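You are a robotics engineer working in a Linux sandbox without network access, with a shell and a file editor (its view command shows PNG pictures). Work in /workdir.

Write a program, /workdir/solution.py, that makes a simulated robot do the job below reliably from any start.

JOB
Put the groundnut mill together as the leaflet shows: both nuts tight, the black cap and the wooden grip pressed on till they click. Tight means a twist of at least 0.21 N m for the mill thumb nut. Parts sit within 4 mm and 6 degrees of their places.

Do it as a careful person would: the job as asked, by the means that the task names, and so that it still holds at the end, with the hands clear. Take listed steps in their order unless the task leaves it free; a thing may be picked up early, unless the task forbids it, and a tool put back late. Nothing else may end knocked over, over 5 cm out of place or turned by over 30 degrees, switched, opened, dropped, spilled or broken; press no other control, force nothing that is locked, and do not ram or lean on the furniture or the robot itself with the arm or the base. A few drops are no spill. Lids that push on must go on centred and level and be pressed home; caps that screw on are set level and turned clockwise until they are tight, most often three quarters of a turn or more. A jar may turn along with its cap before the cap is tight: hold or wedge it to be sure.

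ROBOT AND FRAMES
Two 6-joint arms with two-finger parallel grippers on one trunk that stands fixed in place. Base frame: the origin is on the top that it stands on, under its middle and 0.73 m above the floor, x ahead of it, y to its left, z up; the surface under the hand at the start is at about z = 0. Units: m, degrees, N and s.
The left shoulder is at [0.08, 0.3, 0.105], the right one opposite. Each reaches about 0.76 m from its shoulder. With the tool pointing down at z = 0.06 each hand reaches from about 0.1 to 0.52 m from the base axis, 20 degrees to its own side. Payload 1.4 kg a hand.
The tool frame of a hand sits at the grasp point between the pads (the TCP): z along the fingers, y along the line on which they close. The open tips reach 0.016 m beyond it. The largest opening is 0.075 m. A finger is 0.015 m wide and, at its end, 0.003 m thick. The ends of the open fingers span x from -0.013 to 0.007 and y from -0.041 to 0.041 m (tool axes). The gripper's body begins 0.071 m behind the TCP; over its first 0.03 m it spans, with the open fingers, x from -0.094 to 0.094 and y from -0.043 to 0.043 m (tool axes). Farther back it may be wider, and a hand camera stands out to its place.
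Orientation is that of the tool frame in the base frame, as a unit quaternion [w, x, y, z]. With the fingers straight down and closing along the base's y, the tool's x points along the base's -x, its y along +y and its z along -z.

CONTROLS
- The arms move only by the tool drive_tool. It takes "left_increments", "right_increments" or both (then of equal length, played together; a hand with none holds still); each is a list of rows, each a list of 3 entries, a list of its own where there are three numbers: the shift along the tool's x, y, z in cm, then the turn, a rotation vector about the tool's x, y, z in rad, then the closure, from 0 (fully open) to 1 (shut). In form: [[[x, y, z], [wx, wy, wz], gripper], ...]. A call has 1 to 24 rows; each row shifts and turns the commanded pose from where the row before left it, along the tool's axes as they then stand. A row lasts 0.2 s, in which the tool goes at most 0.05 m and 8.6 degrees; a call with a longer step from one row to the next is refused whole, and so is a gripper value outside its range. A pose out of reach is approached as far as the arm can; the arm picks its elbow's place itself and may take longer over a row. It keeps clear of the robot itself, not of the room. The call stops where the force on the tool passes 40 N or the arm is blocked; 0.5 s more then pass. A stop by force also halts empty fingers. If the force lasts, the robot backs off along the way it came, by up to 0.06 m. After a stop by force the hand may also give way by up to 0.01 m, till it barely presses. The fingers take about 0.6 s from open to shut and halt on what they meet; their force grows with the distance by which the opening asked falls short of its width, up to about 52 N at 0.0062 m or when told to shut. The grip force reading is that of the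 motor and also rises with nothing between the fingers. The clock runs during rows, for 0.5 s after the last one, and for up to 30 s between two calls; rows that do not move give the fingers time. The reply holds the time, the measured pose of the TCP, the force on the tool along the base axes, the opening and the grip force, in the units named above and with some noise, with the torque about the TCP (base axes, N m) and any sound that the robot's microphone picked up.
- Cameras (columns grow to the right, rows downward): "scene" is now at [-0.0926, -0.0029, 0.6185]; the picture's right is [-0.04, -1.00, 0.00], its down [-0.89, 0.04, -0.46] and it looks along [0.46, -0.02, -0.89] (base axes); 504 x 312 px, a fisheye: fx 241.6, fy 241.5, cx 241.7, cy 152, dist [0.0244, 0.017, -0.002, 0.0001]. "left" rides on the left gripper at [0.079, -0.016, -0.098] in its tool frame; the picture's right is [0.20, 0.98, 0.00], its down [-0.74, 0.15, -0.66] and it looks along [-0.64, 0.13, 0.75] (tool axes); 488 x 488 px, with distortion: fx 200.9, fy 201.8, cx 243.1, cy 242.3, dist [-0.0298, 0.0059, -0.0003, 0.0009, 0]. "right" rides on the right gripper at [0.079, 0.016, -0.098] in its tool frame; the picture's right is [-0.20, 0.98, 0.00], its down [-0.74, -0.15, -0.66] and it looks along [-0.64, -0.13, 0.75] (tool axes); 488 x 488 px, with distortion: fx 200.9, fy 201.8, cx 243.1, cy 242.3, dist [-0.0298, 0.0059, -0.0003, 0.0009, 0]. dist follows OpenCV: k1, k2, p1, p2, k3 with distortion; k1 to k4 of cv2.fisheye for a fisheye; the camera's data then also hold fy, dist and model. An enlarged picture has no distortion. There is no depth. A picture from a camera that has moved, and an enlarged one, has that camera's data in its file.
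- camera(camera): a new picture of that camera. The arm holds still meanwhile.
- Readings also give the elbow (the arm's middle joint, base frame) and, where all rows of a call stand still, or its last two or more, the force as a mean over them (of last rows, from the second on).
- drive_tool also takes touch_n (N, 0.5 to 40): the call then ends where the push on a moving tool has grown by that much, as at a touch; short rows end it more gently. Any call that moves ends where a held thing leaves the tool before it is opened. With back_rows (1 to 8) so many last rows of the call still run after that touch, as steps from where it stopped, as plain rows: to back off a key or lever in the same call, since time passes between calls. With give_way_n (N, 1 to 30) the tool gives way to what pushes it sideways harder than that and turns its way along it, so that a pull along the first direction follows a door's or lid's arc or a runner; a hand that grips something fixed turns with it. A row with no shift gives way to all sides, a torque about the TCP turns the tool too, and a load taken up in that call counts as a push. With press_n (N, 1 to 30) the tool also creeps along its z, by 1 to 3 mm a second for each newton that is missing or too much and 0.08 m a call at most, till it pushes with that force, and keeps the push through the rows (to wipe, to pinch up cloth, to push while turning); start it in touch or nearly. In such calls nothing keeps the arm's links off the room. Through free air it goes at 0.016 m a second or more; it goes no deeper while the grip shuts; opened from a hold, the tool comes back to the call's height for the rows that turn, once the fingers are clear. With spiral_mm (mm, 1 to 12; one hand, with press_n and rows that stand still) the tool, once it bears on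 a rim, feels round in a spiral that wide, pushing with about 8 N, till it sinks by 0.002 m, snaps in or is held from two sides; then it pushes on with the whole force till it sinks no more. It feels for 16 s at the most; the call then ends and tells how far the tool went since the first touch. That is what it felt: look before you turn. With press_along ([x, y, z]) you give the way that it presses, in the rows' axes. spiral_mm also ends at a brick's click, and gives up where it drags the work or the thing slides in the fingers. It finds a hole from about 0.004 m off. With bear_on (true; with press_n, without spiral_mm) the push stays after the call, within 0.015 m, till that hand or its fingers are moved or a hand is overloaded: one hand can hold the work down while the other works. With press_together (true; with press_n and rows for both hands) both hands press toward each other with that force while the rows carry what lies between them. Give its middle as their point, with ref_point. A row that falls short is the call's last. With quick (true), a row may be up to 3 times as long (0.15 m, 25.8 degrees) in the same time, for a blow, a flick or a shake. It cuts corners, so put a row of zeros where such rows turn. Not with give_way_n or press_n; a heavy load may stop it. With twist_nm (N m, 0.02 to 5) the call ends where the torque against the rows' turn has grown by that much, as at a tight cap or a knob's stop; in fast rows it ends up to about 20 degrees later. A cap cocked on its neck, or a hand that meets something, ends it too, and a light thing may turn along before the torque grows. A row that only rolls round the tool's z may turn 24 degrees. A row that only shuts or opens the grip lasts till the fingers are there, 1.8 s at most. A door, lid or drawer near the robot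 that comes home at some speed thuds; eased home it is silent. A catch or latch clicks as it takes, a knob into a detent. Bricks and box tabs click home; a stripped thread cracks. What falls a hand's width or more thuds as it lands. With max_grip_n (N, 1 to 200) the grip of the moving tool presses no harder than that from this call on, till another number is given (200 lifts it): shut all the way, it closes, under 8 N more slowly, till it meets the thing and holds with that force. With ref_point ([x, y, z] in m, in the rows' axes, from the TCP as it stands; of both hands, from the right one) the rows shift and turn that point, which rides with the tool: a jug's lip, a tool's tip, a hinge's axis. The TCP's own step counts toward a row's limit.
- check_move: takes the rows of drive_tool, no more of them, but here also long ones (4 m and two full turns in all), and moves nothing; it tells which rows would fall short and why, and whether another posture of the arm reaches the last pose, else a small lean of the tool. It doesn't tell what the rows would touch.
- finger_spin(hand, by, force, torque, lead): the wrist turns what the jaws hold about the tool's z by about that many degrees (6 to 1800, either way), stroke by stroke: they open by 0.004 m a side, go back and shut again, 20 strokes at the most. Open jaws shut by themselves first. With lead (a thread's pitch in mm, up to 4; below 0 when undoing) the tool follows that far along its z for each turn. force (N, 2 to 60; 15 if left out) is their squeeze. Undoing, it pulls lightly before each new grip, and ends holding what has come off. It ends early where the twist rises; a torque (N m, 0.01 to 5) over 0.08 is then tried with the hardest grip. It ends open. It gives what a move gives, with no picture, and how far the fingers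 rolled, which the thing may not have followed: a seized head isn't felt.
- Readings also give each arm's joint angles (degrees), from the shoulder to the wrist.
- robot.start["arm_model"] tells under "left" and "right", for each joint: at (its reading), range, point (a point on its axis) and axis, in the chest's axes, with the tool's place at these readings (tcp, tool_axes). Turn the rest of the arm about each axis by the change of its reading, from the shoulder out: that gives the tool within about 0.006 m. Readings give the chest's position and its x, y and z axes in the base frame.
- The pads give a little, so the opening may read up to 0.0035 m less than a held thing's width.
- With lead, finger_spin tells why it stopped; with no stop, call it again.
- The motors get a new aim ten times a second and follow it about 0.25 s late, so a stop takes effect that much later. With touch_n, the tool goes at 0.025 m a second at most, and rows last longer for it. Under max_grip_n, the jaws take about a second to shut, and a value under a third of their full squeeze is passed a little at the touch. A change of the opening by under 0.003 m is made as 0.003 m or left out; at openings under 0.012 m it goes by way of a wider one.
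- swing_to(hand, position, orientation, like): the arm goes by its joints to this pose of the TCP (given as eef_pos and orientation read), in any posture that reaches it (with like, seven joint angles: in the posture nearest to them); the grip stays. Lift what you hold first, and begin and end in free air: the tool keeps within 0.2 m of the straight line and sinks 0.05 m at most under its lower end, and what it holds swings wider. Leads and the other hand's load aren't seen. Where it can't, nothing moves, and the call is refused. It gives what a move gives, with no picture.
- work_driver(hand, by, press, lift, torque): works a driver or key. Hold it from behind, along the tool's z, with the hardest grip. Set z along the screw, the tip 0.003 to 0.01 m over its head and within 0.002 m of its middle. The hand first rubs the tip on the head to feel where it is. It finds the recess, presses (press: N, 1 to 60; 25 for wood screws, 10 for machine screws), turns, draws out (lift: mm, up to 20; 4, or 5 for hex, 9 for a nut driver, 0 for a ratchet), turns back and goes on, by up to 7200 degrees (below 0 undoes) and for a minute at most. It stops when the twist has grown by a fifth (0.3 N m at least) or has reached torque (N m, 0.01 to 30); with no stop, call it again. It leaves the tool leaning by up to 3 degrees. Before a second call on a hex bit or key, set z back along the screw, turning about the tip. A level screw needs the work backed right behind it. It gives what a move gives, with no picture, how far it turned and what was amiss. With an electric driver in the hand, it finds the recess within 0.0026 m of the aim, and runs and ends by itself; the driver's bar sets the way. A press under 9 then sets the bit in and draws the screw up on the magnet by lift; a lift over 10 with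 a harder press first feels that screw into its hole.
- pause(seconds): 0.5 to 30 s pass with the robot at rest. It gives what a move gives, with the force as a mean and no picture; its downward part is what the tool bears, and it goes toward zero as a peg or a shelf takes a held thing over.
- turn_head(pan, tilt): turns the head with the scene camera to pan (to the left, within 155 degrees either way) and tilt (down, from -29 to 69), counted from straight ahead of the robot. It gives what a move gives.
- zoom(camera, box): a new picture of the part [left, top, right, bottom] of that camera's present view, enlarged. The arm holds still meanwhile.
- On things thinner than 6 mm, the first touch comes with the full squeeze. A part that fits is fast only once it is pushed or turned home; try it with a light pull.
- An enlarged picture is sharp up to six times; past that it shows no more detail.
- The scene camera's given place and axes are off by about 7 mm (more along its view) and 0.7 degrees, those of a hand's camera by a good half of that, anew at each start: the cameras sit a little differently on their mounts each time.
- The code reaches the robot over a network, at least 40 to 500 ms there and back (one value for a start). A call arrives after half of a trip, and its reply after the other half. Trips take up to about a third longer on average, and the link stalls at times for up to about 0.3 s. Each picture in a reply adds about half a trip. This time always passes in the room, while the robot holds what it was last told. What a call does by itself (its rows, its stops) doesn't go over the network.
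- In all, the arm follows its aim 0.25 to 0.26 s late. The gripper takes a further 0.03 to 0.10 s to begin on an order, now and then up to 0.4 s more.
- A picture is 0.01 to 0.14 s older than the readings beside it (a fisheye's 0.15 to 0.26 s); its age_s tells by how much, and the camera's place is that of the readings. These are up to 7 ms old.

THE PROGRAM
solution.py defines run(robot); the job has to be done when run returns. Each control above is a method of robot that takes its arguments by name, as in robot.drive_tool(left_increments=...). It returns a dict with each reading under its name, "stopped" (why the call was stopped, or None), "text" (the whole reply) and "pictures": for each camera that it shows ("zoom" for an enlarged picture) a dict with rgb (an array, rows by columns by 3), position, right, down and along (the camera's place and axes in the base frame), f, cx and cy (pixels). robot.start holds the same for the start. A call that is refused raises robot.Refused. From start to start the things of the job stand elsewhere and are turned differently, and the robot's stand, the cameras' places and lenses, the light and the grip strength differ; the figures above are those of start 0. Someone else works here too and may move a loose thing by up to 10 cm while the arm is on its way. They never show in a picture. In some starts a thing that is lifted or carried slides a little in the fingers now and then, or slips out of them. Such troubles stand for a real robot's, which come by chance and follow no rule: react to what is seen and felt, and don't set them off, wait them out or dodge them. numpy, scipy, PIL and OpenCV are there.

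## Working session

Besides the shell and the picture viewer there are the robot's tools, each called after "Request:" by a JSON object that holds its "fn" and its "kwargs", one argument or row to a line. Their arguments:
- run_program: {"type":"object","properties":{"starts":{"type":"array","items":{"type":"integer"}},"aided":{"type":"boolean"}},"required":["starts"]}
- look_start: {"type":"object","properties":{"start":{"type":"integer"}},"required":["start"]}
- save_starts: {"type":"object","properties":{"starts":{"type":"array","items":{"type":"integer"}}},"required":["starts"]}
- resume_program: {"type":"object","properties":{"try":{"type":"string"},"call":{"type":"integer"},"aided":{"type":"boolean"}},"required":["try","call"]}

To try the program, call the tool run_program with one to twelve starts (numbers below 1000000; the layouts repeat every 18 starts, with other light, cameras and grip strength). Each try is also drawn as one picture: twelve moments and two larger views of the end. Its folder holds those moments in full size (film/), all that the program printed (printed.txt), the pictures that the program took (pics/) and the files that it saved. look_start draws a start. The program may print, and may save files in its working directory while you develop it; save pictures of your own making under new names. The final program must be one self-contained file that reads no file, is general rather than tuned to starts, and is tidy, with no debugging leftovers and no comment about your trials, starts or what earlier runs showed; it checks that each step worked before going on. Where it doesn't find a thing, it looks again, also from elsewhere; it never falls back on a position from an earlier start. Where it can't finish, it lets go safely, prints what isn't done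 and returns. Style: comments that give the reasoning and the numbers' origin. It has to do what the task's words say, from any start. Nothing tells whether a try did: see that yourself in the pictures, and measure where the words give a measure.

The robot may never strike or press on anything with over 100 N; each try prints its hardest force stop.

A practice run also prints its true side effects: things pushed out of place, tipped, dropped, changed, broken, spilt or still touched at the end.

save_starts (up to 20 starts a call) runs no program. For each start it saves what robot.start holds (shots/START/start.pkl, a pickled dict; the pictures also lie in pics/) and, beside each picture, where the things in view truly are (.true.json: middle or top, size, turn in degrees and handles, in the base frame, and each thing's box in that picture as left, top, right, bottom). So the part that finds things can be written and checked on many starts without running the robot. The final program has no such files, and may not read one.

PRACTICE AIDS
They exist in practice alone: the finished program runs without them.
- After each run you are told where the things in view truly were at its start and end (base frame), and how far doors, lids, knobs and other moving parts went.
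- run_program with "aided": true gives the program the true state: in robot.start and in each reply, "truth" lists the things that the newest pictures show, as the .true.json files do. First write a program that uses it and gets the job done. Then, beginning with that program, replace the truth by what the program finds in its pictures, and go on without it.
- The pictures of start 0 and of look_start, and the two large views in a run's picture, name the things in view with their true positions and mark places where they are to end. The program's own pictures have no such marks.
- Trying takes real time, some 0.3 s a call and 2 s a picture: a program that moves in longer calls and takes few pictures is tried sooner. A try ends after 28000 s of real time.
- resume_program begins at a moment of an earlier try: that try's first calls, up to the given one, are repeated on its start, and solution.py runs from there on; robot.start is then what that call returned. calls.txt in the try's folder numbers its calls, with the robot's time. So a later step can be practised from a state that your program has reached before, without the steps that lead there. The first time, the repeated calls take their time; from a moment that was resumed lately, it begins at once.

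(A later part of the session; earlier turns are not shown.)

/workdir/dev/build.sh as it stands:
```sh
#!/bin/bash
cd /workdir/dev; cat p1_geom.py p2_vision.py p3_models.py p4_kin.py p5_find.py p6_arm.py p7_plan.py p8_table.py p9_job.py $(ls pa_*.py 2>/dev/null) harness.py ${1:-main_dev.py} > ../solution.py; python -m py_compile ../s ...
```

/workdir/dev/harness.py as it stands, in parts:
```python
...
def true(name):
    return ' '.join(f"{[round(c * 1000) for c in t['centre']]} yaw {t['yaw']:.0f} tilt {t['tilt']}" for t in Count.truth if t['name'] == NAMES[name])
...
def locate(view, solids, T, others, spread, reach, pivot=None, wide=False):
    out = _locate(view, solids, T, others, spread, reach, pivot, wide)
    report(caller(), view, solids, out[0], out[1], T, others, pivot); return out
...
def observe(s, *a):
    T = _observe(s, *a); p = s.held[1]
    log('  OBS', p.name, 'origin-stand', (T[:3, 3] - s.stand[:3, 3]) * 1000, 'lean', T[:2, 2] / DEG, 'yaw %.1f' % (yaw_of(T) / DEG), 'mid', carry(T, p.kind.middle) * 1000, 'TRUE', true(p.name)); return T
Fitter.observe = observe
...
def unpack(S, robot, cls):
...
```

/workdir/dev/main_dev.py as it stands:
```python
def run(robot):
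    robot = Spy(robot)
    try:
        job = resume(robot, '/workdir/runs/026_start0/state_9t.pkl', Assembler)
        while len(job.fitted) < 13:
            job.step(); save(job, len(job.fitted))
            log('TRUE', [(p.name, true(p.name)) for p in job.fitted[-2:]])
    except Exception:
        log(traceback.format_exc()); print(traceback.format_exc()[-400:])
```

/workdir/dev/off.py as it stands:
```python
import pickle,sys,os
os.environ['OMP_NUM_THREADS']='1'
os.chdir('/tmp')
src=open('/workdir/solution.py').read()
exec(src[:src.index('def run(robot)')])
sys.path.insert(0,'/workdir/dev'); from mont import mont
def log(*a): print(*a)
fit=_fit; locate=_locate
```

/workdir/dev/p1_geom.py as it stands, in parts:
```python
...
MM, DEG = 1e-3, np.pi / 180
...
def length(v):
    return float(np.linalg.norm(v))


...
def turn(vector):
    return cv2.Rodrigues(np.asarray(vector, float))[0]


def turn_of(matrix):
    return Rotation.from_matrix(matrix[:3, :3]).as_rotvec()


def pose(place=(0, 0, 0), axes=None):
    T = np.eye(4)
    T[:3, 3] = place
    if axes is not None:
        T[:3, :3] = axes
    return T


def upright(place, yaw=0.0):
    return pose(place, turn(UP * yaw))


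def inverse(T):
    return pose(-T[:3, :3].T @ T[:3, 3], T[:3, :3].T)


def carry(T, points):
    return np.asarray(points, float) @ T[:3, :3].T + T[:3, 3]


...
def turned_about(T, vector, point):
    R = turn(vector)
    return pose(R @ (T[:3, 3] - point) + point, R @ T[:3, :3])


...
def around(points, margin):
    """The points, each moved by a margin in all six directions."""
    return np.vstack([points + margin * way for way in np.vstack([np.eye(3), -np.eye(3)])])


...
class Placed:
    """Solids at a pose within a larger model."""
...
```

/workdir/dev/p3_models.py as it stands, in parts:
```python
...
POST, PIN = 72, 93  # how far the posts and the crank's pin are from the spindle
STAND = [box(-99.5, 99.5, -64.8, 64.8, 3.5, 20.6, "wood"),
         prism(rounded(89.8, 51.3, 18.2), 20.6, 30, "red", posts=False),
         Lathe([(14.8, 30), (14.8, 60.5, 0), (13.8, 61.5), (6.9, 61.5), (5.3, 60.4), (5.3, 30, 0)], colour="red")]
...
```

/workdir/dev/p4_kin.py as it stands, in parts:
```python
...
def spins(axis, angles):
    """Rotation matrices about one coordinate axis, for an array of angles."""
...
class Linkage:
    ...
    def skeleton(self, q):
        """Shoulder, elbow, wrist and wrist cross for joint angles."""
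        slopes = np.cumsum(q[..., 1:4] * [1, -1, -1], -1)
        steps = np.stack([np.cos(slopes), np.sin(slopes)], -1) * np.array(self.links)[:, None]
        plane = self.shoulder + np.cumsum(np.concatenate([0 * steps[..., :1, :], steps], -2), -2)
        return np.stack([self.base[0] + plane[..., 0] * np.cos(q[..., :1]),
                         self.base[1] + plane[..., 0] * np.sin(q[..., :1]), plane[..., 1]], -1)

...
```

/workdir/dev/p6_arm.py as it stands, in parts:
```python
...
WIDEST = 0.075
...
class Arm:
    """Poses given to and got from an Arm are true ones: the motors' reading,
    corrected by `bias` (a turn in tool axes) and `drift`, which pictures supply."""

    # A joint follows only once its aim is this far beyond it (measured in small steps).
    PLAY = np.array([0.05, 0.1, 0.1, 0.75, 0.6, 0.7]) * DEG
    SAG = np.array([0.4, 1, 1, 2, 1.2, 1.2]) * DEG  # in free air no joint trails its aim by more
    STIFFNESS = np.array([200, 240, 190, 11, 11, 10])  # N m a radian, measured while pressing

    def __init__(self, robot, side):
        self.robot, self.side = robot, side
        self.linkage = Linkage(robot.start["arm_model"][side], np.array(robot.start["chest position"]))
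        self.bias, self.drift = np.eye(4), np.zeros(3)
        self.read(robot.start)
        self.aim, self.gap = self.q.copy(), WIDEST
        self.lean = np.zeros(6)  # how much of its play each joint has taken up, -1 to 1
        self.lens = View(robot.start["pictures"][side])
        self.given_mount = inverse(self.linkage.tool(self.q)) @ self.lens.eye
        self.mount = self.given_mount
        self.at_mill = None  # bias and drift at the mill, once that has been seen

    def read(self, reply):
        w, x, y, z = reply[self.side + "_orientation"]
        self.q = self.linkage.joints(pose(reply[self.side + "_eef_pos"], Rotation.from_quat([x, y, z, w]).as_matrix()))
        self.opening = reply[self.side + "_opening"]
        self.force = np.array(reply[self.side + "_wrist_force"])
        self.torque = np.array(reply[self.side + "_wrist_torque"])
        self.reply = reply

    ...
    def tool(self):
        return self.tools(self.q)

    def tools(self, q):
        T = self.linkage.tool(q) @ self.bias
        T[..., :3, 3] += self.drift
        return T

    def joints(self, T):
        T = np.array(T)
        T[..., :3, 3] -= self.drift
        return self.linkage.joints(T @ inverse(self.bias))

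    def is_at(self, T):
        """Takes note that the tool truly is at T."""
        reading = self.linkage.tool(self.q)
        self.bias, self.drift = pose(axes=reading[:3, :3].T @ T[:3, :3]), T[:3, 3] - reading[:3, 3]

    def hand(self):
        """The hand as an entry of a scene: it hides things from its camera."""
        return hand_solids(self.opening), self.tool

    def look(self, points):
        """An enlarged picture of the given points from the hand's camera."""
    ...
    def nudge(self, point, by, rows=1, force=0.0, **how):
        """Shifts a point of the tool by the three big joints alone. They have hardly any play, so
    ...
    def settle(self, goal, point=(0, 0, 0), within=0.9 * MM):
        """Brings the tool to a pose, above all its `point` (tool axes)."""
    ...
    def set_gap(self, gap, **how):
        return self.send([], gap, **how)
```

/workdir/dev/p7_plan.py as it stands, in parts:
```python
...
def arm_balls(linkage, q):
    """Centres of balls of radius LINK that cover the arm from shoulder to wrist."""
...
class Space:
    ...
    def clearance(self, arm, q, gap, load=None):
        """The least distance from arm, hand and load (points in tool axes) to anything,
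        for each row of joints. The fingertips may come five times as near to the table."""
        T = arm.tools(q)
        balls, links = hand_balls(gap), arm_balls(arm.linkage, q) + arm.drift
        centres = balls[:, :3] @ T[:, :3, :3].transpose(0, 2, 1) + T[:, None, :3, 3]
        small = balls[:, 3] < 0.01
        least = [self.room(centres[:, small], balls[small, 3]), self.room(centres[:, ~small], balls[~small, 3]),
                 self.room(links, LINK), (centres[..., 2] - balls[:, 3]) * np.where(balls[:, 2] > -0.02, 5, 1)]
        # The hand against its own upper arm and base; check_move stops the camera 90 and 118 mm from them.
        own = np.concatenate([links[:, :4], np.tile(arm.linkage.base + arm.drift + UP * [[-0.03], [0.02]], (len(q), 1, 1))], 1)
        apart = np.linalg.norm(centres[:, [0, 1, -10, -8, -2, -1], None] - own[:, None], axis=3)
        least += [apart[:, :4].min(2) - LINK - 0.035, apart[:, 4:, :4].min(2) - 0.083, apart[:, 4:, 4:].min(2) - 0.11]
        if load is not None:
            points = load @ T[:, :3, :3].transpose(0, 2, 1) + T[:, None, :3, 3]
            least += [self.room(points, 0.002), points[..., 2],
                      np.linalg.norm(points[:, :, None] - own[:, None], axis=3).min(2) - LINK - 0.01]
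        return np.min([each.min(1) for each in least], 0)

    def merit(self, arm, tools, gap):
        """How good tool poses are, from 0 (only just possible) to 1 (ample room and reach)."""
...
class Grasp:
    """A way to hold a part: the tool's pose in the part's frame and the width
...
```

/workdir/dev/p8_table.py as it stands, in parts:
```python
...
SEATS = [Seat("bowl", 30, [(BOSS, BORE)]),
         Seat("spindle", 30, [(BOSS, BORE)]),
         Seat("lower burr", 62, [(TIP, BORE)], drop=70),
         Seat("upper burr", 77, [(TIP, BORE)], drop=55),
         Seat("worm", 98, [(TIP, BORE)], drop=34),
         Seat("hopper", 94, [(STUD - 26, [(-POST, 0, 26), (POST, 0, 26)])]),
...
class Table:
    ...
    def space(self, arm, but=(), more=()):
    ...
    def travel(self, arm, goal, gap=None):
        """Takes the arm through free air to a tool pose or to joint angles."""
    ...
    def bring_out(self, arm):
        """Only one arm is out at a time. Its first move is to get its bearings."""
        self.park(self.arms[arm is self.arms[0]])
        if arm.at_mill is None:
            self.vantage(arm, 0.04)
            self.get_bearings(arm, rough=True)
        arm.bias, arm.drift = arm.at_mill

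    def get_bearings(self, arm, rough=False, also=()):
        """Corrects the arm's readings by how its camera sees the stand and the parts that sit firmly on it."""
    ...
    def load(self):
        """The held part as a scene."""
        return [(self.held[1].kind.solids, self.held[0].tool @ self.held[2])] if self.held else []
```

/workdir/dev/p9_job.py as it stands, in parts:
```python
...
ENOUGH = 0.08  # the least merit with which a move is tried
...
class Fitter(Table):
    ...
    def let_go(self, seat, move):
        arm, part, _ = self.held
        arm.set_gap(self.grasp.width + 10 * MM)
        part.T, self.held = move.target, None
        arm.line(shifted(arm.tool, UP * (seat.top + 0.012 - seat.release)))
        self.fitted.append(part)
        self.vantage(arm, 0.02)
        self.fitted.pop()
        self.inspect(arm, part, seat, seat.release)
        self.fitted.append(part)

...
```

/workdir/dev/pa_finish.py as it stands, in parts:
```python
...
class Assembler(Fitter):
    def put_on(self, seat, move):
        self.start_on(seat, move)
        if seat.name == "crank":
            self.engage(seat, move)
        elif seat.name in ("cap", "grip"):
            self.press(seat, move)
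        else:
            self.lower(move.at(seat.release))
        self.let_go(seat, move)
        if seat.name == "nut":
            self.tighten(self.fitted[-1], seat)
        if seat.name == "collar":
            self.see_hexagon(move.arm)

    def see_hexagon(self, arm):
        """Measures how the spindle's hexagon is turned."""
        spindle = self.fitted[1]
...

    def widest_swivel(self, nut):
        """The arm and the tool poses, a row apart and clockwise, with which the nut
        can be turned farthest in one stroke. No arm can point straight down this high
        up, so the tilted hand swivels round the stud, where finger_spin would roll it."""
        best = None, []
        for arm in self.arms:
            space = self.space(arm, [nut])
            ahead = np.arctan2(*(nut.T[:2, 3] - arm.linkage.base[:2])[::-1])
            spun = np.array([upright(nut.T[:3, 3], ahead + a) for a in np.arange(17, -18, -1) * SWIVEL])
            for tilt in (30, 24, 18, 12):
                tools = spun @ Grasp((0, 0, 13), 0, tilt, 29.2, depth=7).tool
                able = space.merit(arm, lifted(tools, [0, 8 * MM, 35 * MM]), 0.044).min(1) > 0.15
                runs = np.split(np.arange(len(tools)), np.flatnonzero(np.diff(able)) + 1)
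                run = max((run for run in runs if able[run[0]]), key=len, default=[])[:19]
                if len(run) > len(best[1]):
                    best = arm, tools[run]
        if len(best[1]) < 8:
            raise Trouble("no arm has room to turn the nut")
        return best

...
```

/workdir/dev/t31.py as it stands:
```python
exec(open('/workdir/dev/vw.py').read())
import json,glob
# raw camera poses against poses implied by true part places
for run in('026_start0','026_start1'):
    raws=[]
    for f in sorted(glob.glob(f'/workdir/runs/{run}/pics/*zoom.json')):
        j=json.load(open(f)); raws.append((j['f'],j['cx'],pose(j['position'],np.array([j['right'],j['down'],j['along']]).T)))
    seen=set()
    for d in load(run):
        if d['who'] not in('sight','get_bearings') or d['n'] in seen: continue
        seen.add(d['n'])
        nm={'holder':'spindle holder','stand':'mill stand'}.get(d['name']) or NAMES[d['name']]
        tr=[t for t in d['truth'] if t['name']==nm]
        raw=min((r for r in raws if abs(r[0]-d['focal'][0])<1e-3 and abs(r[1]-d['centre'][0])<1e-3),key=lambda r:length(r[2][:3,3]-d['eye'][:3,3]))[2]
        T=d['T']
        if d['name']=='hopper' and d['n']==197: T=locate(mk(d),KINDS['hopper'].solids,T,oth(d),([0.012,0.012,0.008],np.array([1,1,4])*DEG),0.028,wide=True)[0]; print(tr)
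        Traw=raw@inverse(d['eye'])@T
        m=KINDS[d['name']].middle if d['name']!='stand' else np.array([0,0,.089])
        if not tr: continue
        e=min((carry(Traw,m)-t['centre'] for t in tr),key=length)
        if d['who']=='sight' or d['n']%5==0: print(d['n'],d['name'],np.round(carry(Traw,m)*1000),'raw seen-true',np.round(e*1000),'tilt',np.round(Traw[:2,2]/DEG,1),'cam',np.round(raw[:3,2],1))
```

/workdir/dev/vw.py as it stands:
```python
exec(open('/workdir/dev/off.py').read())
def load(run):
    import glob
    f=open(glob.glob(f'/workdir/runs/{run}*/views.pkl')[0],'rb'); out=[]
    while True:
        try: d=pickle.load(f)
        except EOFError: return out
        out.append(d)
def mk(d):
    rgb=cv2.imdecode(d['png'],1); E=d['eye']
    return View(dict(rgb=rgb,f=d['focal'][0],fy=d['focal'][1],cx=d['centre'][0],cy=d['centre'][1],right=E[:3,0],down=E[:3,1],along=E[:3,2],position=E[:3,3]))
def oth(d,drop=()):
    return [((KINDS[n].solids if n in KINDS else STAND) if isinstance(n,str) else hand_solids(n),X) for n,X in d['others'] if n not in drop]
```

View /tmp/m.png

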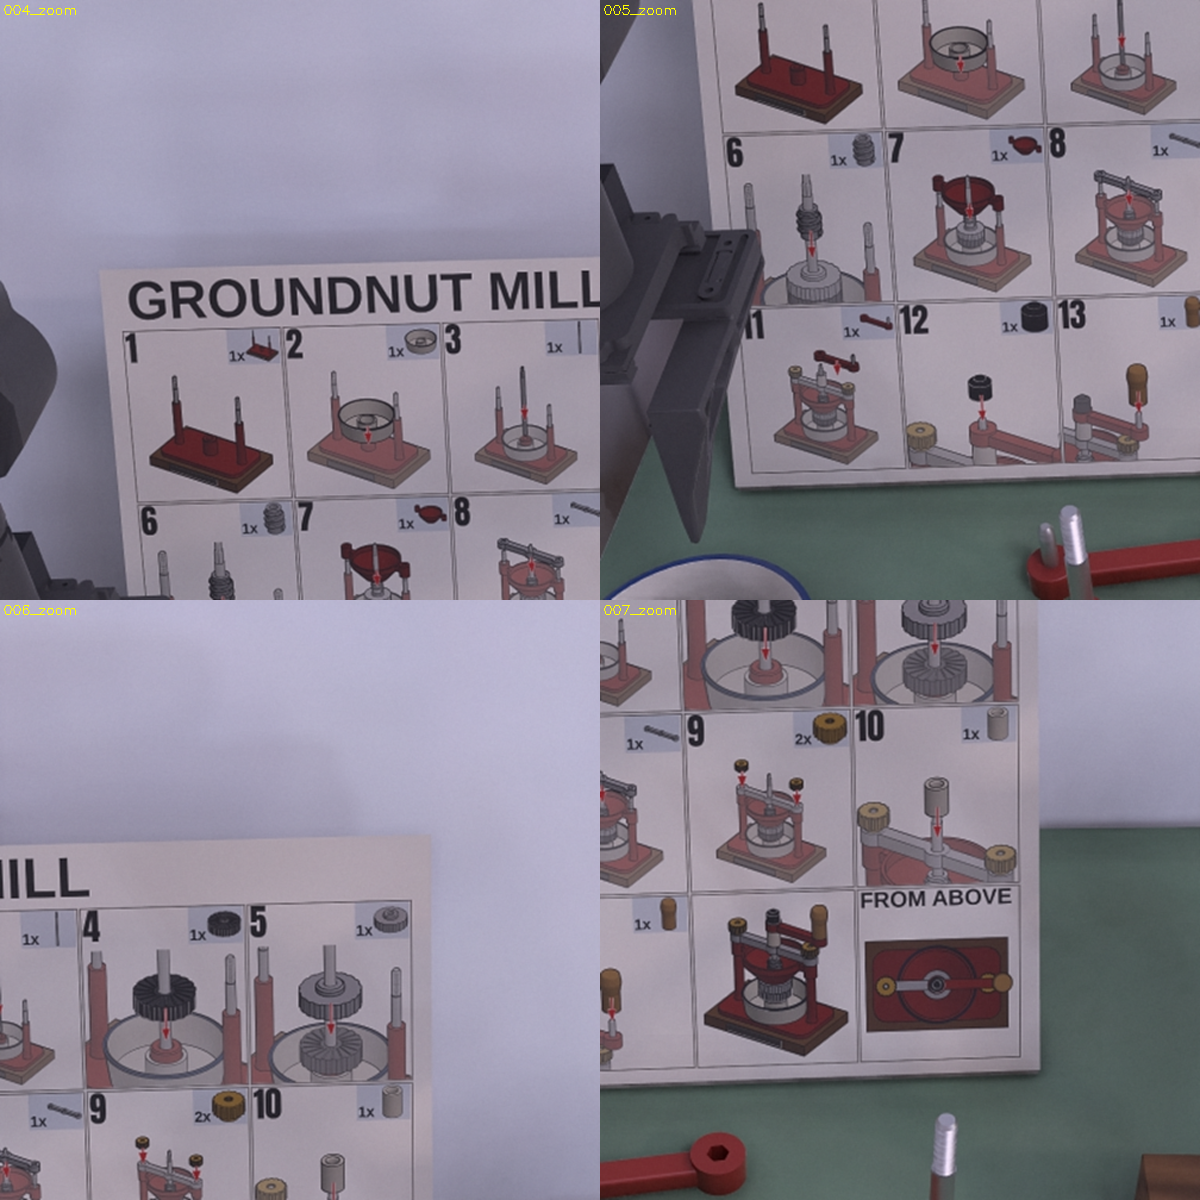

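```bash
cd /workdir/dev
python - <<'E'
s=open('pa_finish.py').read()
s=s.replace('''        elif seat.name in ("cap", "grip"):''','''        elif seat.name == "cap":''')
s=s.replace('''            self.see_hexagon(move.arm)
''','''            self.see_hexagon(move.arm)
        if seat.name == "grip":
            self.squeeze()
''',1)
s=s.replace('''    def widest_swivel''','''    def see_handle(self, arm):
        """Measures how the crank is turned and droops. Returns the pose of the crank."""
        crank, grip = self.fitted[10], self.fitted[12]
        on_pin = pose((PIN * MM, 0, 16 * MM))
        handle = crank.kind.solids + [Placed(grip.kind.solids, on_pin)]
        view = self.get_bearings(arm, also=[(handle, crank.T)])
        view = arm.look(around(carry(crank.T @ on_pin, grip.kind.corners), 0.025))
        others = [(STAND, self.stand), arm.hand()] + [(p.kind.solids, p.T) for p in self.fitted if p not in (crank, grip)]
        crank.T, support = locate(view, handle, crank.T, others, (2 * MM, np.array([1, 1, 3]) * DEG), 8 * MM, np.zeros(3))
        grip.T = crank.T @ on_pin
        log('  HANDLE', support, (inverse(arm.tool) @ crank.T @ [PIN * MM, 0, 0.036, 1])[:3] / MM, turn_of(inverse(arm.tool) @ crank.T @ self.grasp.tool) / DEG, true('crank'), true('grip'))
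        return crank.T

    def squeeze(self):
        """Presses the grip home between the jaws."""
        crank, grip = self.fitted[10], self.fitted[12]
        crank.T = self.stand @ SEATS[10].place @ pose(axes=spins(1, 2 * DEG))
        clamps = [Grasp((PIN, 0, 36), 180 + h, 90, 72, depth=10, slant=s, cost=abs(h) / 100)
                  for h in range(-80, 81, 10) for s in (-90, 90)]
        tools = np.array([[crank.T @ c.tool @ pose((0, 0, -back)) for back in (0.006, 0.03, 0.06)] for c in clamps])
        merits = np.array([self.space(arm, [crank, grip]).merit(arm, tools, WIDEST).min(1) for arm in self.arms])
        log(merits)
        merits = np.where(merits > ENOUGH, np.minimum(merits, 0.4) - [c.cost for c in clamps], -np.inf)
        a, c = np.unravel_index(np.argmax(merits), merits.shape)
        arm, self.grasp = self.arms[a], clamps[c]
        log('CLAMP', arm.side, c, merits[a, c])
        self.bring_out(arm)
        clamp, tips = self.grasp.tool, np.array([3, 0, 16]) * MM
        self.travel(arm, crank.T @ clamp @ pose((0, 0, -0.06)), WIDEST)
        self.get_bearings(arm, rough=True)
        for back in (0.04, 0.026, 0.023, 0.023):
            arm.settle(self.see_handle(arm) @ clamp @ pose((0, 0, -back)), tips, 0.5 * MM)
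        for back in (0.015, 0.008, 0.0):
            arm.nudge(tips, carry(self.see_handle(arm) @ clamp @ pose((0, 0, -back)), tips) - carry(arm.tool, tips), 2)
        self.see_handle(arm)
        arm.set_gap(0)
        self.see_handle(arm)
        arm.set_gap(WIDEST)
        self.see_handle(arm)
        arm.nudge(tips, -0.04 * arm.tool[:3, 2], 5)
        self.see_handle(arm)

    def widest_swivel''')
open('pa_finish.py','w').write(s)
s=open('p9_job.py').read()
s=s.replace('''        arm.set_gap(self.grasp.width + 10 * MM)
        part.T, self.held = move.target, None''','''        roomy = self.space(arm).clearance(arm, arm.q[None], self.grasp.gap)[0] > 5 * MM
        arm.set_gap(self.grasp.gap if roomy else self.grasp.width + 10 * MM)
        part.T, self.held = move.target, None''')
open('p9_job.py','w').write(s)
s=open('main_dev.py').read()
open('main_dev.py','w').write(s.replace('026_start0/state_9t','029_start0/state_12'))
E
./build.sh; cat > t41.py <<'E'
exec(open('/workdir/dev/off.py').read())
S=pickle.load(open('/workdir/runs/029_start0/state_13.pkl','rb')); job=unpack(S,None,Assembler)
for x,y in ((.355,.02),(.425,.02),(.355,.12),(.425,.12),(.355,.27),(.425,.27)):
    new=upright((x,y,0),np.pi/2)
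    for p in job.fitted: p.T=new@inverse(job.stand)@p.T
    job.stand=new; job.left_edge=y+.335; job.clutter=np.zeros((0,3)); job.loose=[]
    crank,grip=job.fitted[10],job.fitted[12]
    crank.T = job.stand @ SEATS[10].place @ pose(axes=spins(1, 2 * DEG))
    clamps = [Grasp((PIN, 0, 36), 180 + h, 90, 72, depth=10, slant=s, cost=abs(h) / 100) for h in range(-80, 81, 10) for s in (-90, 90)]
    tools = np.array([[crank.T @ c.tool @ pose((0, 0, -back)) for back in (0.006, 0.03, 0.06)] for c in clamps])
    print(x,y)
    for arm in job.arms:
        m=job.space(arm, [crank, grip]).merit(arm, tools, WIDEST).min(1).reshape(-1,2).T
        for r in m: print(arm.side[0],' '.join('%3d'%(v*100) if v>0 else '  .' for v in r))
E
python t41.py
```

```text
0.355 0.02
l   .   .   .   .   .   .   .   .   .   .   .   .   .   .   .   .   .
l   .   .   .   .   .   .   .   .   .   .   .   .   .   .   .   .   .
r   .   .  17  30  36  42  47  32   .   .   .   .   .   .   .   .   .
r  18  22  27  33  38  43  48  52   .   .   .   .   .   .   .   .   .
0.425 0.02
l   .   .   .   .   .   .   .   .   .   .   .   .   .   .   .   .   .
l  18   .   .   .   .   .   .   .   .   .   .   .   .   .   .   .   .
r   .   .  17  30  36  42  47  27   .   .   .   .   .   .   .   .   .
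r  18  22  27  33  38  43  48  52   .   .   .   .   .   .   .   .   .
0.355 0.12
l   .   .   .   .   .   .   .   .   .   .   .   .   .   .   .   .   .
l   .   .   .   .   .   .   .   .   .   .   .   .   .   .   .   .   .
r   .   .  17  30  36  42  47  52  56   .   .   .   .   .   .   .   .
r  18  22  27  33  38  43  48  52  55  29   .   .   .   .   .   .   .
0.425 0.12
l   .   .   .   .   .   .   .   .   .   .   .   .   .   .   .   .   .
l  18   .   .   .   .   .   .   .   .   .   .   .   .   .   .   .   .
r   .   .  17  30  36  42  47  52  56   .   .   .   .   .   .   .   .
r  18  22  27  33  38  43  48  52  55   .   .   .   .   .   .   .   .
0.355 0.27
l   .   .   .   .   .   .   .   .   .   .   .   .   .   .   .   .   .
l  18   .   .   .   .   .   .   .   .   .   .   .   .   .   .   .   .
r   .   .  17  30  36  42  47  52  56  52  47   .   .   .   .   .   .
r  18  22  27  33  38  43  48  52  55  51  46   .   .   .   .   .   .
0.425 0.27
l   .   .   .   .   .   .   .   .   .   .   .   .   .   .   .   .   .
l  18  22   .   .   .   .   .   .   .   .   .   .   .   .   .   .   .
r   .   .  17  30  36  42  47  52  56  52  27   .   .   .   .   .   .
r  18  22  27  33  38  43  48  52  55  51  46   .   .   .   .   .   .
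```

Request:
{"fn": "resume_program", "kwargs": {
  "try": "029_start0",
  "call": 695,
  "aided": true
}}

```text
start 0: the program ran to its end; ended at 1485 s after 83 calls; force stops 1, the hardest at 43 N; side effects: none; picture: runs/030_start0/film.png
truly, at the start (base frame, m): paste bowl middle [0.405, 0.283, 0.017], turned -98.0 degrees; mill spindle middle [0.418, -0.19, 0.1], turned -92.0 degrees; lower burr middle [0.153, -0.037, 0.008], turned 146.0 degrees; upper burr middle [0.243, -0.178, 0.011], turned -37.0 degrees; feed worm middle [0.384, -0.265, 0.017], turned 147.0 degrees; mill hopper middle [0.219, 0.271, 0.026], turned -176.0 degrees; bridge bar middle [0.127, 0.089, 0.007], turned 143.0 degrees; spacer collar middle [0.243, -0.285, 0.015], turned 36.0 degrees; mill crank middle [0.477, 0.083, 0.021], turned 99.0 degrees; mill thumb nut middle [0.346, -0.145, 0.01], turned -18.0 degrees; mill thumb nut middle [0.45, -0.318, 0.01], turned 32.0 degrees; spindle cap middle [0.256, -0.098, 0.01], turned -14.0 degrees; crank grip middle [0.603, -0.266, 0.014], turned -25.0 degrees; little burner cap middle [0.425, -0.385, 0.008], turned -90.0 degrees; spindle holder middle [0.418, -0.19, 0.023], turned -92.0 degrees; burner crown middle [0.425, -0.48, 0.011], turned -90.0 degrees
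truly, at the end (base frame, m): paste bowl middle [0.355, 0.021, 0.047], turned -128.0 degrees; lower burr middle [0.355, 0.02, 0.07], turned 177.0 degrees; upper burr middle [0.355, 0.02, 0.088], turned -6.0 degrees; feed worm middle [0.355, 0.02, 0.115], turned 143.0 degrees; mill hopper middle [0.355, 0.021, 0.12], turned 90.0 degrees; bridge bar middle [0.355, 0.02, 0.153], turned 90.0 degrees; spacer collar middle [0.354, 0.019, 0.175], turned 72.0 degrees; mill crank middle [0.35, -0.027, 0.208], turned -95.0 degrees; mill thumb nut middle [0.355, -0.052, 0.169], turned -42.0 degrees; mill thumb nut middle [0.355, 0.092, 0.169], turned 48.0 degrees; spindle cap middle [0.354, 0.019, 0.216], turned -5.0 degrees; crank grip middle [0.346, -0.076, 0.228], turned 177.0 degrees
grip: the right hand's camera does not make out the stand
grip: the grip does not show
grip: the grip does not show
grip: the grip does not show
grip: the grip does not show
grip: the grip does not show
Traceback (most recent call last):
  File "solution.py", line 2055, in run
    job.step(); save(job, len(job.fitted))
    ~~~~~~~~^^
  File "solution.py", line 1758, in step
    raise Trouble(f"the {name} is not fitted")
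<run_path>.Trouble: the grip is not fitted
```

```bash
cd /workdir; W=200 dev/lg 030 724 752 '   sag|see_hold|sight|see_lean' | sed 's/origin-stand//; s/mid \[[^]]*\]//' | head -60; ls runs/030_start0 | grep f07[34]
```

```text
[724] drive r 4 [333.5 -67.9 250.3] F [ 0 -2 -1] M [ 0.07 -0.07 -0.04] o 22.9 
[725] get_bearings stand sup 0.70 d [4.11 1.32 1.14] r [-0.18 -0.11 -0.22]
[725] get_bearings stand sup 0.72 d [ 1.18 0.43 -0.08] r [-0.12 0.29 0.22]
[725] OBS grip  [ -4.61 -93.63 223.32] lean [0.21 1.61] yaw 170.8  TRUE [350, -71, 250] yaw 168 tilt 6
[725] SUNK 7.7
[726] drive r 5 {'touch_n': 12} [340.7 -68.4 236.4] F [0 4 2] M [-0.01 -0.02 -0.06] o 22.9 
[727] get_bearings stand sup 0.70 d [ 0.79 -1.1 1.04] r [ 0.09 -0.14 -0.2 ]
[727] OBS grip  [ 2.09 -93.41 208.58] lean [-0.09 0.81] yaw 170.3  TRUE [356, -71, 236] yaw 168 tilt 4
[727] LOWERED 2.1
[728] drive r 1 [340.1 -65.4 234.8] F [-1 -3 -3] M [-0.04 -0.06 -0.03] o 41.8 
[729] drive r 5 [339. -65.6 270.2] F [ 0 -5 -4] M [-0.02 -0.04 0.01] o 41.8 
[730] drive r 24 [304.1 -77. 276.3] F [0 2 1] M [-0.03 -0.06 0.02] o 41.8 
[731] drive r 20 [298.8 -25.6 266.5] F [0 1 4] M [-0.09 0.04 -0.01] o 41.8 
[731] travel right q [49. 84. 54. 86. -3. 8.] t 3.4
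[732] get_bearings stand sup 0.36 d [ 1.2 15.3 10.09] r [-0.23 0.31 -0.34]
[732] get_bearings stand sup 0.54 d [ 2.1 -5.75 -5.21] r [ 3.02 -1.26 2.98]
[732] get_bearings stand sup 0.64 d [ 0.81 -1.18 -1.64] r [ 0.59 -0.3 0.67]
[732] INSPECT grip sup 0.70 [-0.09 -1.96 -2.47] [ 0.58 -2.19]
[732] [[ -4.95 -6.5 -7.56 -6.03 -6.03 -6.03 -6.03 -6.03 -6.03 -6.03 -6.03 -6.03 -6.03 -6.03 -6.03 -6.03 -6.03 -6.03 -6.03 -6.03 -6.03 -6.03 -6.03 -6.03 -6.03 -6.03 -6.03 -6.03
[732] CLAMP right 15 0.17500000000000002
[733] drive r 24 [401.3 -54.8 332.2] F [6 2 2] M [-0.07 0.02 -0.04] o 74.8 
[734] drive r 18 [ 341.5 -133.5 226.7] F [0 2 3] M [ 0.01 0.01 -0.08] o 74.8 
[734] travel right q [ -1. 89. 130. -53. 78. 105.] t 3.9
[735] get_bearings stand sup 0.32 d [-1.1 -0.96 0.1 ] r [ 0.13 -1.46 1.08]
[736] get_bearings stand sup 0.30 d [-0.85 -0.42 0.46] r [ 0.02 -0.07 -0.1 ]
[737] see_handle peg sup 0.29 d [-3.36 2.95 0. ] r [-0.62 0.58 1.71]
[737] HANDLE 0.29183839725128546 [ 6.78 -25.09 74.3 ] [-1.25 6.16 -0.31] [355, -27, 209] yaw -89 tilt 3 [356, -75, 230] yaw 170 tilt 3
[738] drive r 5 [ 346.3 -109. 200.1] F [-5 1 2] M [ 0. 0.01 -0.05] o 74.8 
[739] get_bearings stand sup 0.31 d [-5.19 2.95 3.49] r [-0.2 -0.32 0.01]
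[739] get_bearings stand sup 0.31 d [ 0.67 0.16 -0.44] r [0.06 0.19 0.01]
[740] see_handle peg sup 0.27 d [2.21 0.31 3.55] r [ 1.37 -1.22 -0.97]
[740] HANDLE 0.26728493235805656 [ 5.56 3.67 51.74] [-1.16 -0.84 -1.5 ] [355, -27, 209] yaw -89 tilt 3 [356, -75, 230] yaw 170 tilt 3
[741] drive r 3 [344.9 -92.1 202.8] F [ 5 -2 -4] M [ 0. -0.03 0.06] o 74.8 
[742] drive r 2 [343.2 -91.6 204.9] F [ 6 -2 -4] M [-0.01 -0.05 0.05] o 74.8 
[743] drive r 2 [343.1 -91.5 204.9] F [ 6 -3 -3] M [ 0. -0.02 0.08] o 74.8 
[744] drive r 2 [343.1 -91.6 204.4] F [2 0 0] M [-0.01 0.01 0.03] o 74.8 
[745] get_bearings stand sup 0.31 d [ 3.02 -2.5 1.08] r [ 0.59 -0.08 1.07]
[745] get_bearings stand sup 0.30 d [-0.03 -0.2 0.03] r [ 0.04 -0.09 0.1 ]
[745] TROUBLE the right hand's camera does not make out the stand
[746] drive r 11 [345.4 -92.4 288.8] F [ 2 0 -6] M [ 0. -0.09 -0.03] o 75.0 
[747] drive r 24 [ 375.4 -215.2 508.2] F [ 0 0 -4] M [ 0.04 -0.07 0.09] o 74.8 
[748] drive r 9 [ 294.8 -298.1 542. ] F [1 0 1] M [ 0.05 -0.09 0.06] o 74.8 
[748] travel right q [ 0. 130. 74. 39. -0. 1.] t 7.9
f0732_get_bearings_stand.jpg
f0732_inspect.jpg
f0735_get_bearings_stand.jpg
f0736_get_bearings_stand.jpg
f0737_see_handle_peg.jpg
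f0739_get_bearings_stand.jpg
f0740_see_handle_peg.jpg
f0745_get_bearings_stand.jpg
```

```bash
cd /workdir; dev/pic 030 420 3 f0735 f0737 f0739 f0740 f0745 f0732_inspect
```

```text
6
```

View /tmp/m.png

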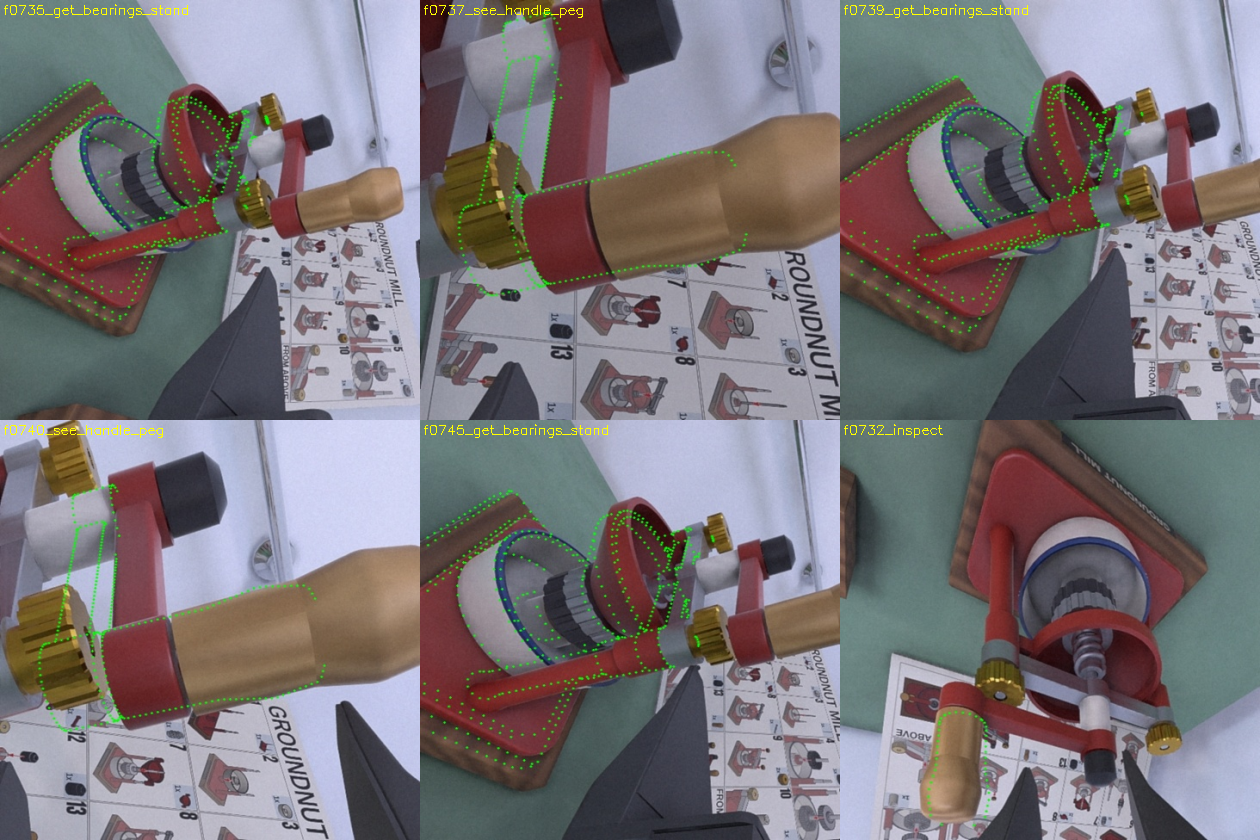

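```bash
cd /workdir/dev; cat > t42.py <<'E'
exec(open('/workdir/dev/vw.py').read())
def data(runs,side):
    D={}
    for r in runs:
        for d in load(r):
            if d['who']=='get_bearings' and d['sup']>0.55 and d['arm'] and d['arm'][0]==side:
                D[r,d['n']]=(d['arm'][1],d['P']@inverse(d['T'])@d['eye'],d['arm'][3],d['n'])
    return list(D.values())
def tau(L,q):
    sk=L.skeleton(q); T=L.tool(q); com=carry(T,np.array([-0.03,0,-0.10])); r=lambda p:np.hypot(*(p-L.base)[:2])
    out=np.zeros(6)
    for i in range(6):
        q2=q+np.eye(6)[i]*1e-5; s2=L.skeleton(q2)
        out[i]=-(0.9*(carry(L.tool(q2),np.array([-0.03,0,-0.10]))-com)[2]+0.8*(s2[2]-sk[2])[2]+1.2*(s2[1]-sk[1])[2])*9.8/1e-5
    return out
for runs,st in ((['026_start0','028','029','030'],'029_start0/state_13'),(['026_start1'],None)):
  import glob
  S=pickle.load(open('/workdir/runs/'+st+'.pkl' if st else sorted(glob.glob('/workdir/runs/026_start1/state_*'))[-1],'rb')); job=unpack(S,None,Assembler)
  for arm in job.arms:
    D=data(runs,arm.side); L=arm.linkage
    if len(D)<10: continue
    # thin out
    keep=[]
    for d in D:
        if all(np.abs(d[0]-k[0]).max()>3*DEG for k in keep): keep.append(d)
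    D=keep; Q=np.array([d[0] for d in D]); TA=np.array([tau(L,q) for q in Q])
    print(runs[0],arm.side,len(D),'q range',np.round(Q.min(0)/DEG),np.round(Q.max(0)/DEG))
    def res(x,use):
        x=x*use
        out=[]
        for (q,E,M,n),t in zip(D,TA):
            T=L.tool(q+x[:6]*DEG+x[12:18]*t*DEG)@pose(x[21:24]*MM,turn(x[6:9]*DEG)); T[:3,3]+=x[9:12]*MM
            T=turned_about(T,x[18:21]*DEG,L.base)
            Tt=E@inverse(M)
            out.append(np.r_[(Tt-T)[:3,3]/MM,turn_of(Tt@inverse(T))/DEG*2])
        return np.array(out)
    for name,idx in (('bias+drift',range(6,12)),('joints',range(6)),('joints+drift',[*range(6),9,10,11]),('joints+bias+drift',range(12)),('+flex',range(18)),('+tool shift',[*range(12),21,22,23]),('all',range(24))):
        use=np.zeros(24); use[list(idx)]=1
        x=least_squares(lambda x:np.r_[res(x,use).ravel(),x*np.r_[[.3]*6,[.3]*3,[.2]*3,[1]*6,[1]*3,[.2]*3]],np.zeros(24)).x; r=res(x,use)
        print('  %-18s'%name,'rms mm',r[:,:3].std(0).round(1),'deg',(r[:,3:].std(0)/2).round(1),'max %.0f'%np.abs(r[:,:3]).max(),'x',(x[list(idx)]).round(1))
E
python t42.py | sed 's/  */ /g'
```

```text
Traceback (most recent call last):
  File "/workdir/dev/t42.py", line 20, in <module>
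    D=data(runs,arm.side); L=arm.linkage
  File "/workdir/dev/t42.py", line 6, in data
    if d['who']=='get_bearings' and d['sup']>0.55 and d['arm'] and d['arm'][0]==side:
                                                      ~^^^^^^^
KeyError: 'arm'
```

```bash
cd /workdir/dev; python - <<'E'
s=open('t42.py').read()
a=s.index('def data'); b=s.index('def tau')
s=s[:a]+'''import json,glob
def data(runs,arm):
    D={}
    for r in runs:
        J=[json.load(open(f)) for f in sorted(glob.glob(glob.glob(f'/workdir/runs/{r}*/')[0]+'pics/*_zoom.json'))]; k=0
        for d in load(r):
            if d['who']!='get_bearings': continue
            while k<len(J) and not (abs(J[k]['f']-d['focal'][0])<.2 and abs(J[k]['cx']-d['centre'][0])<.2 and abs(J[k]['cy']-d['centre'][1])<.2 and length(np.array(J[k]['position'])-d['eye'][:3,3])<.05): k+=1
            if k==len(J): k=0; continue
            j=J[k]; axes=np.array([j['right'],j['down'],j['along']]).T; u,_,vt=np.linalg.svd(axes)
            if 'arm' in d: side=d['arm'][0]
            else:
                side=SIDE[r][d['n']]
            if side==arm.side and d['sup']>0.55:
                q=arm.linkage.joints(pose(j['position'],u@vt)@inverse(arm.given_mount))
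                D[r,d['n']]=(q,d['P']@inverse(d['T'])@d['eye'],arm.mount,d['n'])
    return list(D.values())
import re
SIDE={}
for r in ('026_start0','026_start1'):
    cur=None; m={}
    for l in open(f'/workdir/runs/{r}/log.txt'):
        g=re.match(r'\\[(\\d+)\\]\\s+(drive (.))?',l)
        if g:
            if g.group(3): cur={'l':'left','r':'right'}[g.group(3)]
            m[int(g.group(1))]=cur
    SIDE[r]=m
'''+s[b:]
s=s.replace('data(runs,arm.side)','data(runs,arm)')
open('t42.py','w').write(s)
E
python t42.py | sed 's/  */ /g'
```

```text
Traceback (most recent call last):
  File "/workdir/dev/t42.py", line 40, in <module>
    D=data(runs,arm); L=arm.linkage
  File "/workdir/dev/t42.py", line 17, in data
    D[r,d['n']]=(q,d['P']@inverse(d['T'])@d['eye'],arm.mount,d['n'])
                   ~^^^^^
KeyError: 'P'
```

```bash
cd /workdir/dev; python - <<'E'
s=open('t42.py').read()
s=s.replace("d['P']@inverse","d.get('P',job.stand)@inverse")
open('t42.py','w').write(s)
E
python t42.py | sed 's/  */ /g'
```

```text
026_start0 left 24 q range [-57. 61. 36. 47. -13. -13.] [-36. 91. 89. 93. 13. 26.]
 bias+drift rms mm [1. 0.9 1. ] deg [0.2 0.2 0.2] max 2 x [ 1.1 0.3 0.1 -2.6 0.1 0.4]
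 joints rms mm [1.1 1.1 0.9] deg [0.2 0.2 0.2] max 3 x [ 0.2 0.1 -0.1 0.5 -1.2 0.3]
 joints+drift rms mm [0.8 0.7 0.7] deg [0.2 0.2 0.2] max 2 x [ 0.7 -0.6 0.3 -0.5 -1.5 0.7 -5.2 0.8 5.3]
 joints+bias+drift rms mm [0.8 0.7 0.8] deg [0.2 0.2 0.2] max 2 x [ 0.6 -0.5 0.4 -0.7 -1.4 1.5 0.1 0.2 -0.8 -5.6 0.7 4.7]
 +flex rms mm [0.7 0.6 0.7] deg [0.2 0.2 0.2] max 1 x [ 0.5 0.2 0.8 -1. -1.2 0.7 0.1 0.1 -0.1 -3.5 0.2 4.9 0. 0.1 -0. 0.8 0.8 0.1]
 +tool shift rms mm [0.7 0.7 0.7] deg [0.2 0.2 0.2] max 1 x [ 0.5 -0.7 0.2 -0.4 -1.2 0.4 0.2 -0.1 0.2 -3.8 0. 1.2 -1.3 0.6 -4.4]
 all rms mm [0.6 0.6 0.5] deg [0.1 0.2 0.2] max 2 x [ 0.3 -0. 1.2 -0.6 -1.4 0.3 0.3 -0. -0.1 -0.6 0.6 1.3 -0. 0. -0.1 0.2 0.4 0.1 0.3 -0.5 0. -1.1 1.2 -3.6]
026_start0 right 30 q range [ 37. 60. 35. 54. -57. -113.] [65. 95. 98. 88. 30. 10.]
 bias+drift rms mm [2. 3.1 4.4] deg [0.7 1.3 0.4] max 16 x [ 0.1 3.1 -4. 5.7 -7.7 -6.4]
 joints rms mm [2.1 1.9 2.3] deg [0.6 0.6 0.3] max 11 x [-0.7 -2. -2. 3.4 -1. -3.8]
 joints+drift rms mm [0.9 1.2 2. ] deg [0.4 0.4 0.4] max 10 x [ 1.1 -0. 0.5 3.4 -1.9 -2.6 14.4 0.4 0.3]
 joints+bias+drift rms mm [0.8 1.2 2. ] deg [0.4 0.4 0.3] max 10 x [ 0.7 -0.5 -0.5 3.7 -1.7 -1.1 -0. 0.1 -1.7 12.6 -0.2 -1.5]
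 +flex rms mm [0.8 1.1 2. ] deg [0.3 0.4 0.3] max 9 x [ 0.5 -0.4 -1.2 2.8 -1.7 -0.9 -0.1 0.1 -2.2 11.8 0.7 -1. 0. 0. 0.2 1.4 0. 0. ]
 +tool shift rms mm [0.8 1.1 2. ] deg [0.4 0.4 0.3] max 9 x [ 0.5 -0.4 -0.1 3.2 -1.5 -1.5 0. 0.3 -1.6 12.2 1. -0.7 1.1 0.3 -0.8]
 all rms mm [0.8 1.1 2. ] deg [0.3 0.4 0.3] max 9 x [ 0.4 -0.5 -0.8 2.6 -1.5 -1.5 -0.1 0.2 -1.6 12.1 -0.1 0.2 0. 0. 0.2 1.1 0.3 0. -0.1 -0.2 0. 0.8 0.3 0.1]
026_start1 left 6 q range [-44. 73. 50. 57. -8. -19.] [-41. 90. 83. 86. 3. 2.]
 bias+drift rms mm [0.4 0.7 1.4] deg [0.2 0.4 0.2] max 2 x [-3.2 1.7 5.9 9.1 4.6 -4.4]
 joints rms mm [0.9 0.4 1.2] deg [0.2 0.2 0.1] max 2 x [-0.7 -2.2 -2.2 1.7 3.6 5.4]
 joints+drift rms mm [0.6 0.3 0.6] deg [0.2 0.2 0.1] max 1 x [-0.7 -0.7 -1. 2. 3.5 5.4 5.3 -5.3 -2.2]
 joints+bias+drift rms mm [0.5 0.4 0.7] deg [0.2 0.1 0.1] max 1 x [-0.5 -0.4 -0.6 1.2 3.5 2.8 0.1 0.7 2.7 4.9 -3.4 -2.6]
 +flex rms mm [0.4 0.4 0.5] deg [0.2 0.1 0.1] max 1 x [-0.5 -0.5 -1.7 1.2 3.4 3.1 -0.1 0.7 2.5 5.1 -3.5 -3.1 0. -0. 0.2 0.2 -0.1 0. ]
 +tool shift rms mm [0.4 0.3 0.8] deg [0.2 0.1 0.1] max 1 x [-0.5 -0.3 -0.6 1.3 3.6 2.8 0.1 0.7 2.8 4.1 -2.9 -1.4 -0.5 -0.1 2.2]
 all rms mm [0.3 0.2 0.5] deg [0.2 0.1 0.1] max 1 x [-0.5 -0.1 -2.1 1.2 3.2 2.9 -0. 0.8 2.6 4.6 -2.6 -1.6 0. -0. 0.3 0.4 -0. 0. 0.4 0.1 -0. 0.2 0.9 2.7]
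```

```bash
cd /workdir/dev; python - <<'E'
s=open('p6_arm.py').read()
s=s.replace('''    """Poses given to and got from an Arm are true ones: the motors' reading,
    corrected by `bias` (a turn in tool axes) and `drift`, which pictures supply."""
''','''    """Poses given to and got from an Arm are true ones. Pictures supply what the motors'
    readings lack: the joints' `offsets`, and for the rest a turn (`bias`) and a shift (`drift`)."""
''')
s=s.replace('''        self.bias, self.drift = np.eye(4), np.zeros(3)
''','''        self.offsets, self.bias, self.drift, self.sightings = np.zeros(6), np.eye(4), np.zeros(3), []
''')
s=s.replace("self.at_mill = None  # bias and drift at the mill, once that has been seen","self.at_mill = None  # the tool's true pose and the joints when the mill was last seen")
s=s.replace("T = self.linkage.tool(q) @ self.bias","T = self.linkage.tool(q + self.offsets) @ self.bias")
s=s.replace("return self.linkage.joints(T @ inverse(self.bias))","return self.linkage.joints(T @ inverse(self.bias)) - self.offsets")
a=s.index('    def is_at('); b=s.index('    def hand(self)')
s=s[:a]+'''    def is_at(self, T, q=None):
        """Takes note that the tool truly is at T, with the joints as they are or at q."""
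        reading = self.linkage.tool((self.q if q is None else q) + self.offsets)
        self.bias, self.drift = pose(axes=reading[:3, :3].T @ T[:3, :3]), T[:3, 3] - reading[:3, 3]

    def learn(self, shift, angle):
        """Keeps the tool's present pose as a sighting, good to a shift and an angle, and fits
        the joints' offsets to all sightings. That carries what was seen over to other postures."""
        T = self.tool
        self.sightings = [s for s in self.sightings if np.abs(s[0] - self.q).max() > 6 * DEG]
        self.sightings.append((self.q, T, np.repeat([shift, angle], 3)))
        q, seen, errors = (np.array(column) for column in zip(*self.sightings))
        # Big joints are found up to a degree off, the wrist's up to 6; the arm's foot some millimetres.
        likely = np.r_[np.array([0.7, 0.7, 0.7, 3, 3, 4]) * DEG, [6 * MM] * 3]

        def misses(x):
            tools = self.linkage.tool(q + x[:6])
            turns = Rotation.from_matrix(seen[:, :3, :3] @ tools[:, :3, :3].transpose(0, 2, 1)).as_rotvec()
            return np.r_[(np.c_[(seen - tools)[:, :3, 3] - x[6:], turns] / errors).ravel(), x / likely]
        self.offsets = least_squares(misses, np.r_[self.offsets, 0, 0, 0], x_scale=likely, loss="soft_l1").x[:6]
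        self.is_at(T)

'''+s[b:]
open('p6_arm.py','w').write(s)
s=open('p7_plan.py').read()
s=s.replace("arm_balls(arm.linkage, q) + arm.drift","arm_balls(arm.linkage, q + arm.offsets) + arm.drift")
open('p7_plan.py','w').write(s)
s=open('p8_table.py').read()
s=s.replace("arm.bias, arm.drift = arm.at_mill","arm.is_at(*arm.at_mill)")
open('p8_table.py','w').write(s)
s=open('p9_job.py').read()
s=s.replace("arm.bias, arm.drift = arm.at_mill","arm.is_at(*arm.at_mill)")
open('p9_job.py','w').write(s)
E
for r in 026_start0 026_start1 029_start0; do grep get_bearings ../runs/$r/log.txt | awk '{n=$1; s[n]=$5} END{for(k in s) print s[k]}' | sort -n | awk '{a[NR]=$1} END{print NR, a[1],a[2],a[3],a[int(NR*.1)],a[int(NR*.5)],a[NR]}'; done; for r in 026_start0 026_start1 029_start0; do grep " sight " ../runs/$r/log.txt | sed 's/.*sup //' | cut -c1-4 | sort -n | awk '{a[NR]=$1} END{print NR, a[1],a[2],a[3],a[int(NR*.1)],a[int(NR*.5)],a[NR]}'; done
```

```text
71 0.49 0.54 0.55 0.57 0.62 0.71
18 0.60 0.61 0.61 0.60 0.66 0.71
52 0.60 0.62 0.62 0.62 0.66 0.71
30 0.26 0.28 0.29 0.29 0.53 0.83
12 0.45 0.51 0.51 0.45 0.64 0.89
17 0.39 0.47 0.63 0.39 0.70 0.85
```

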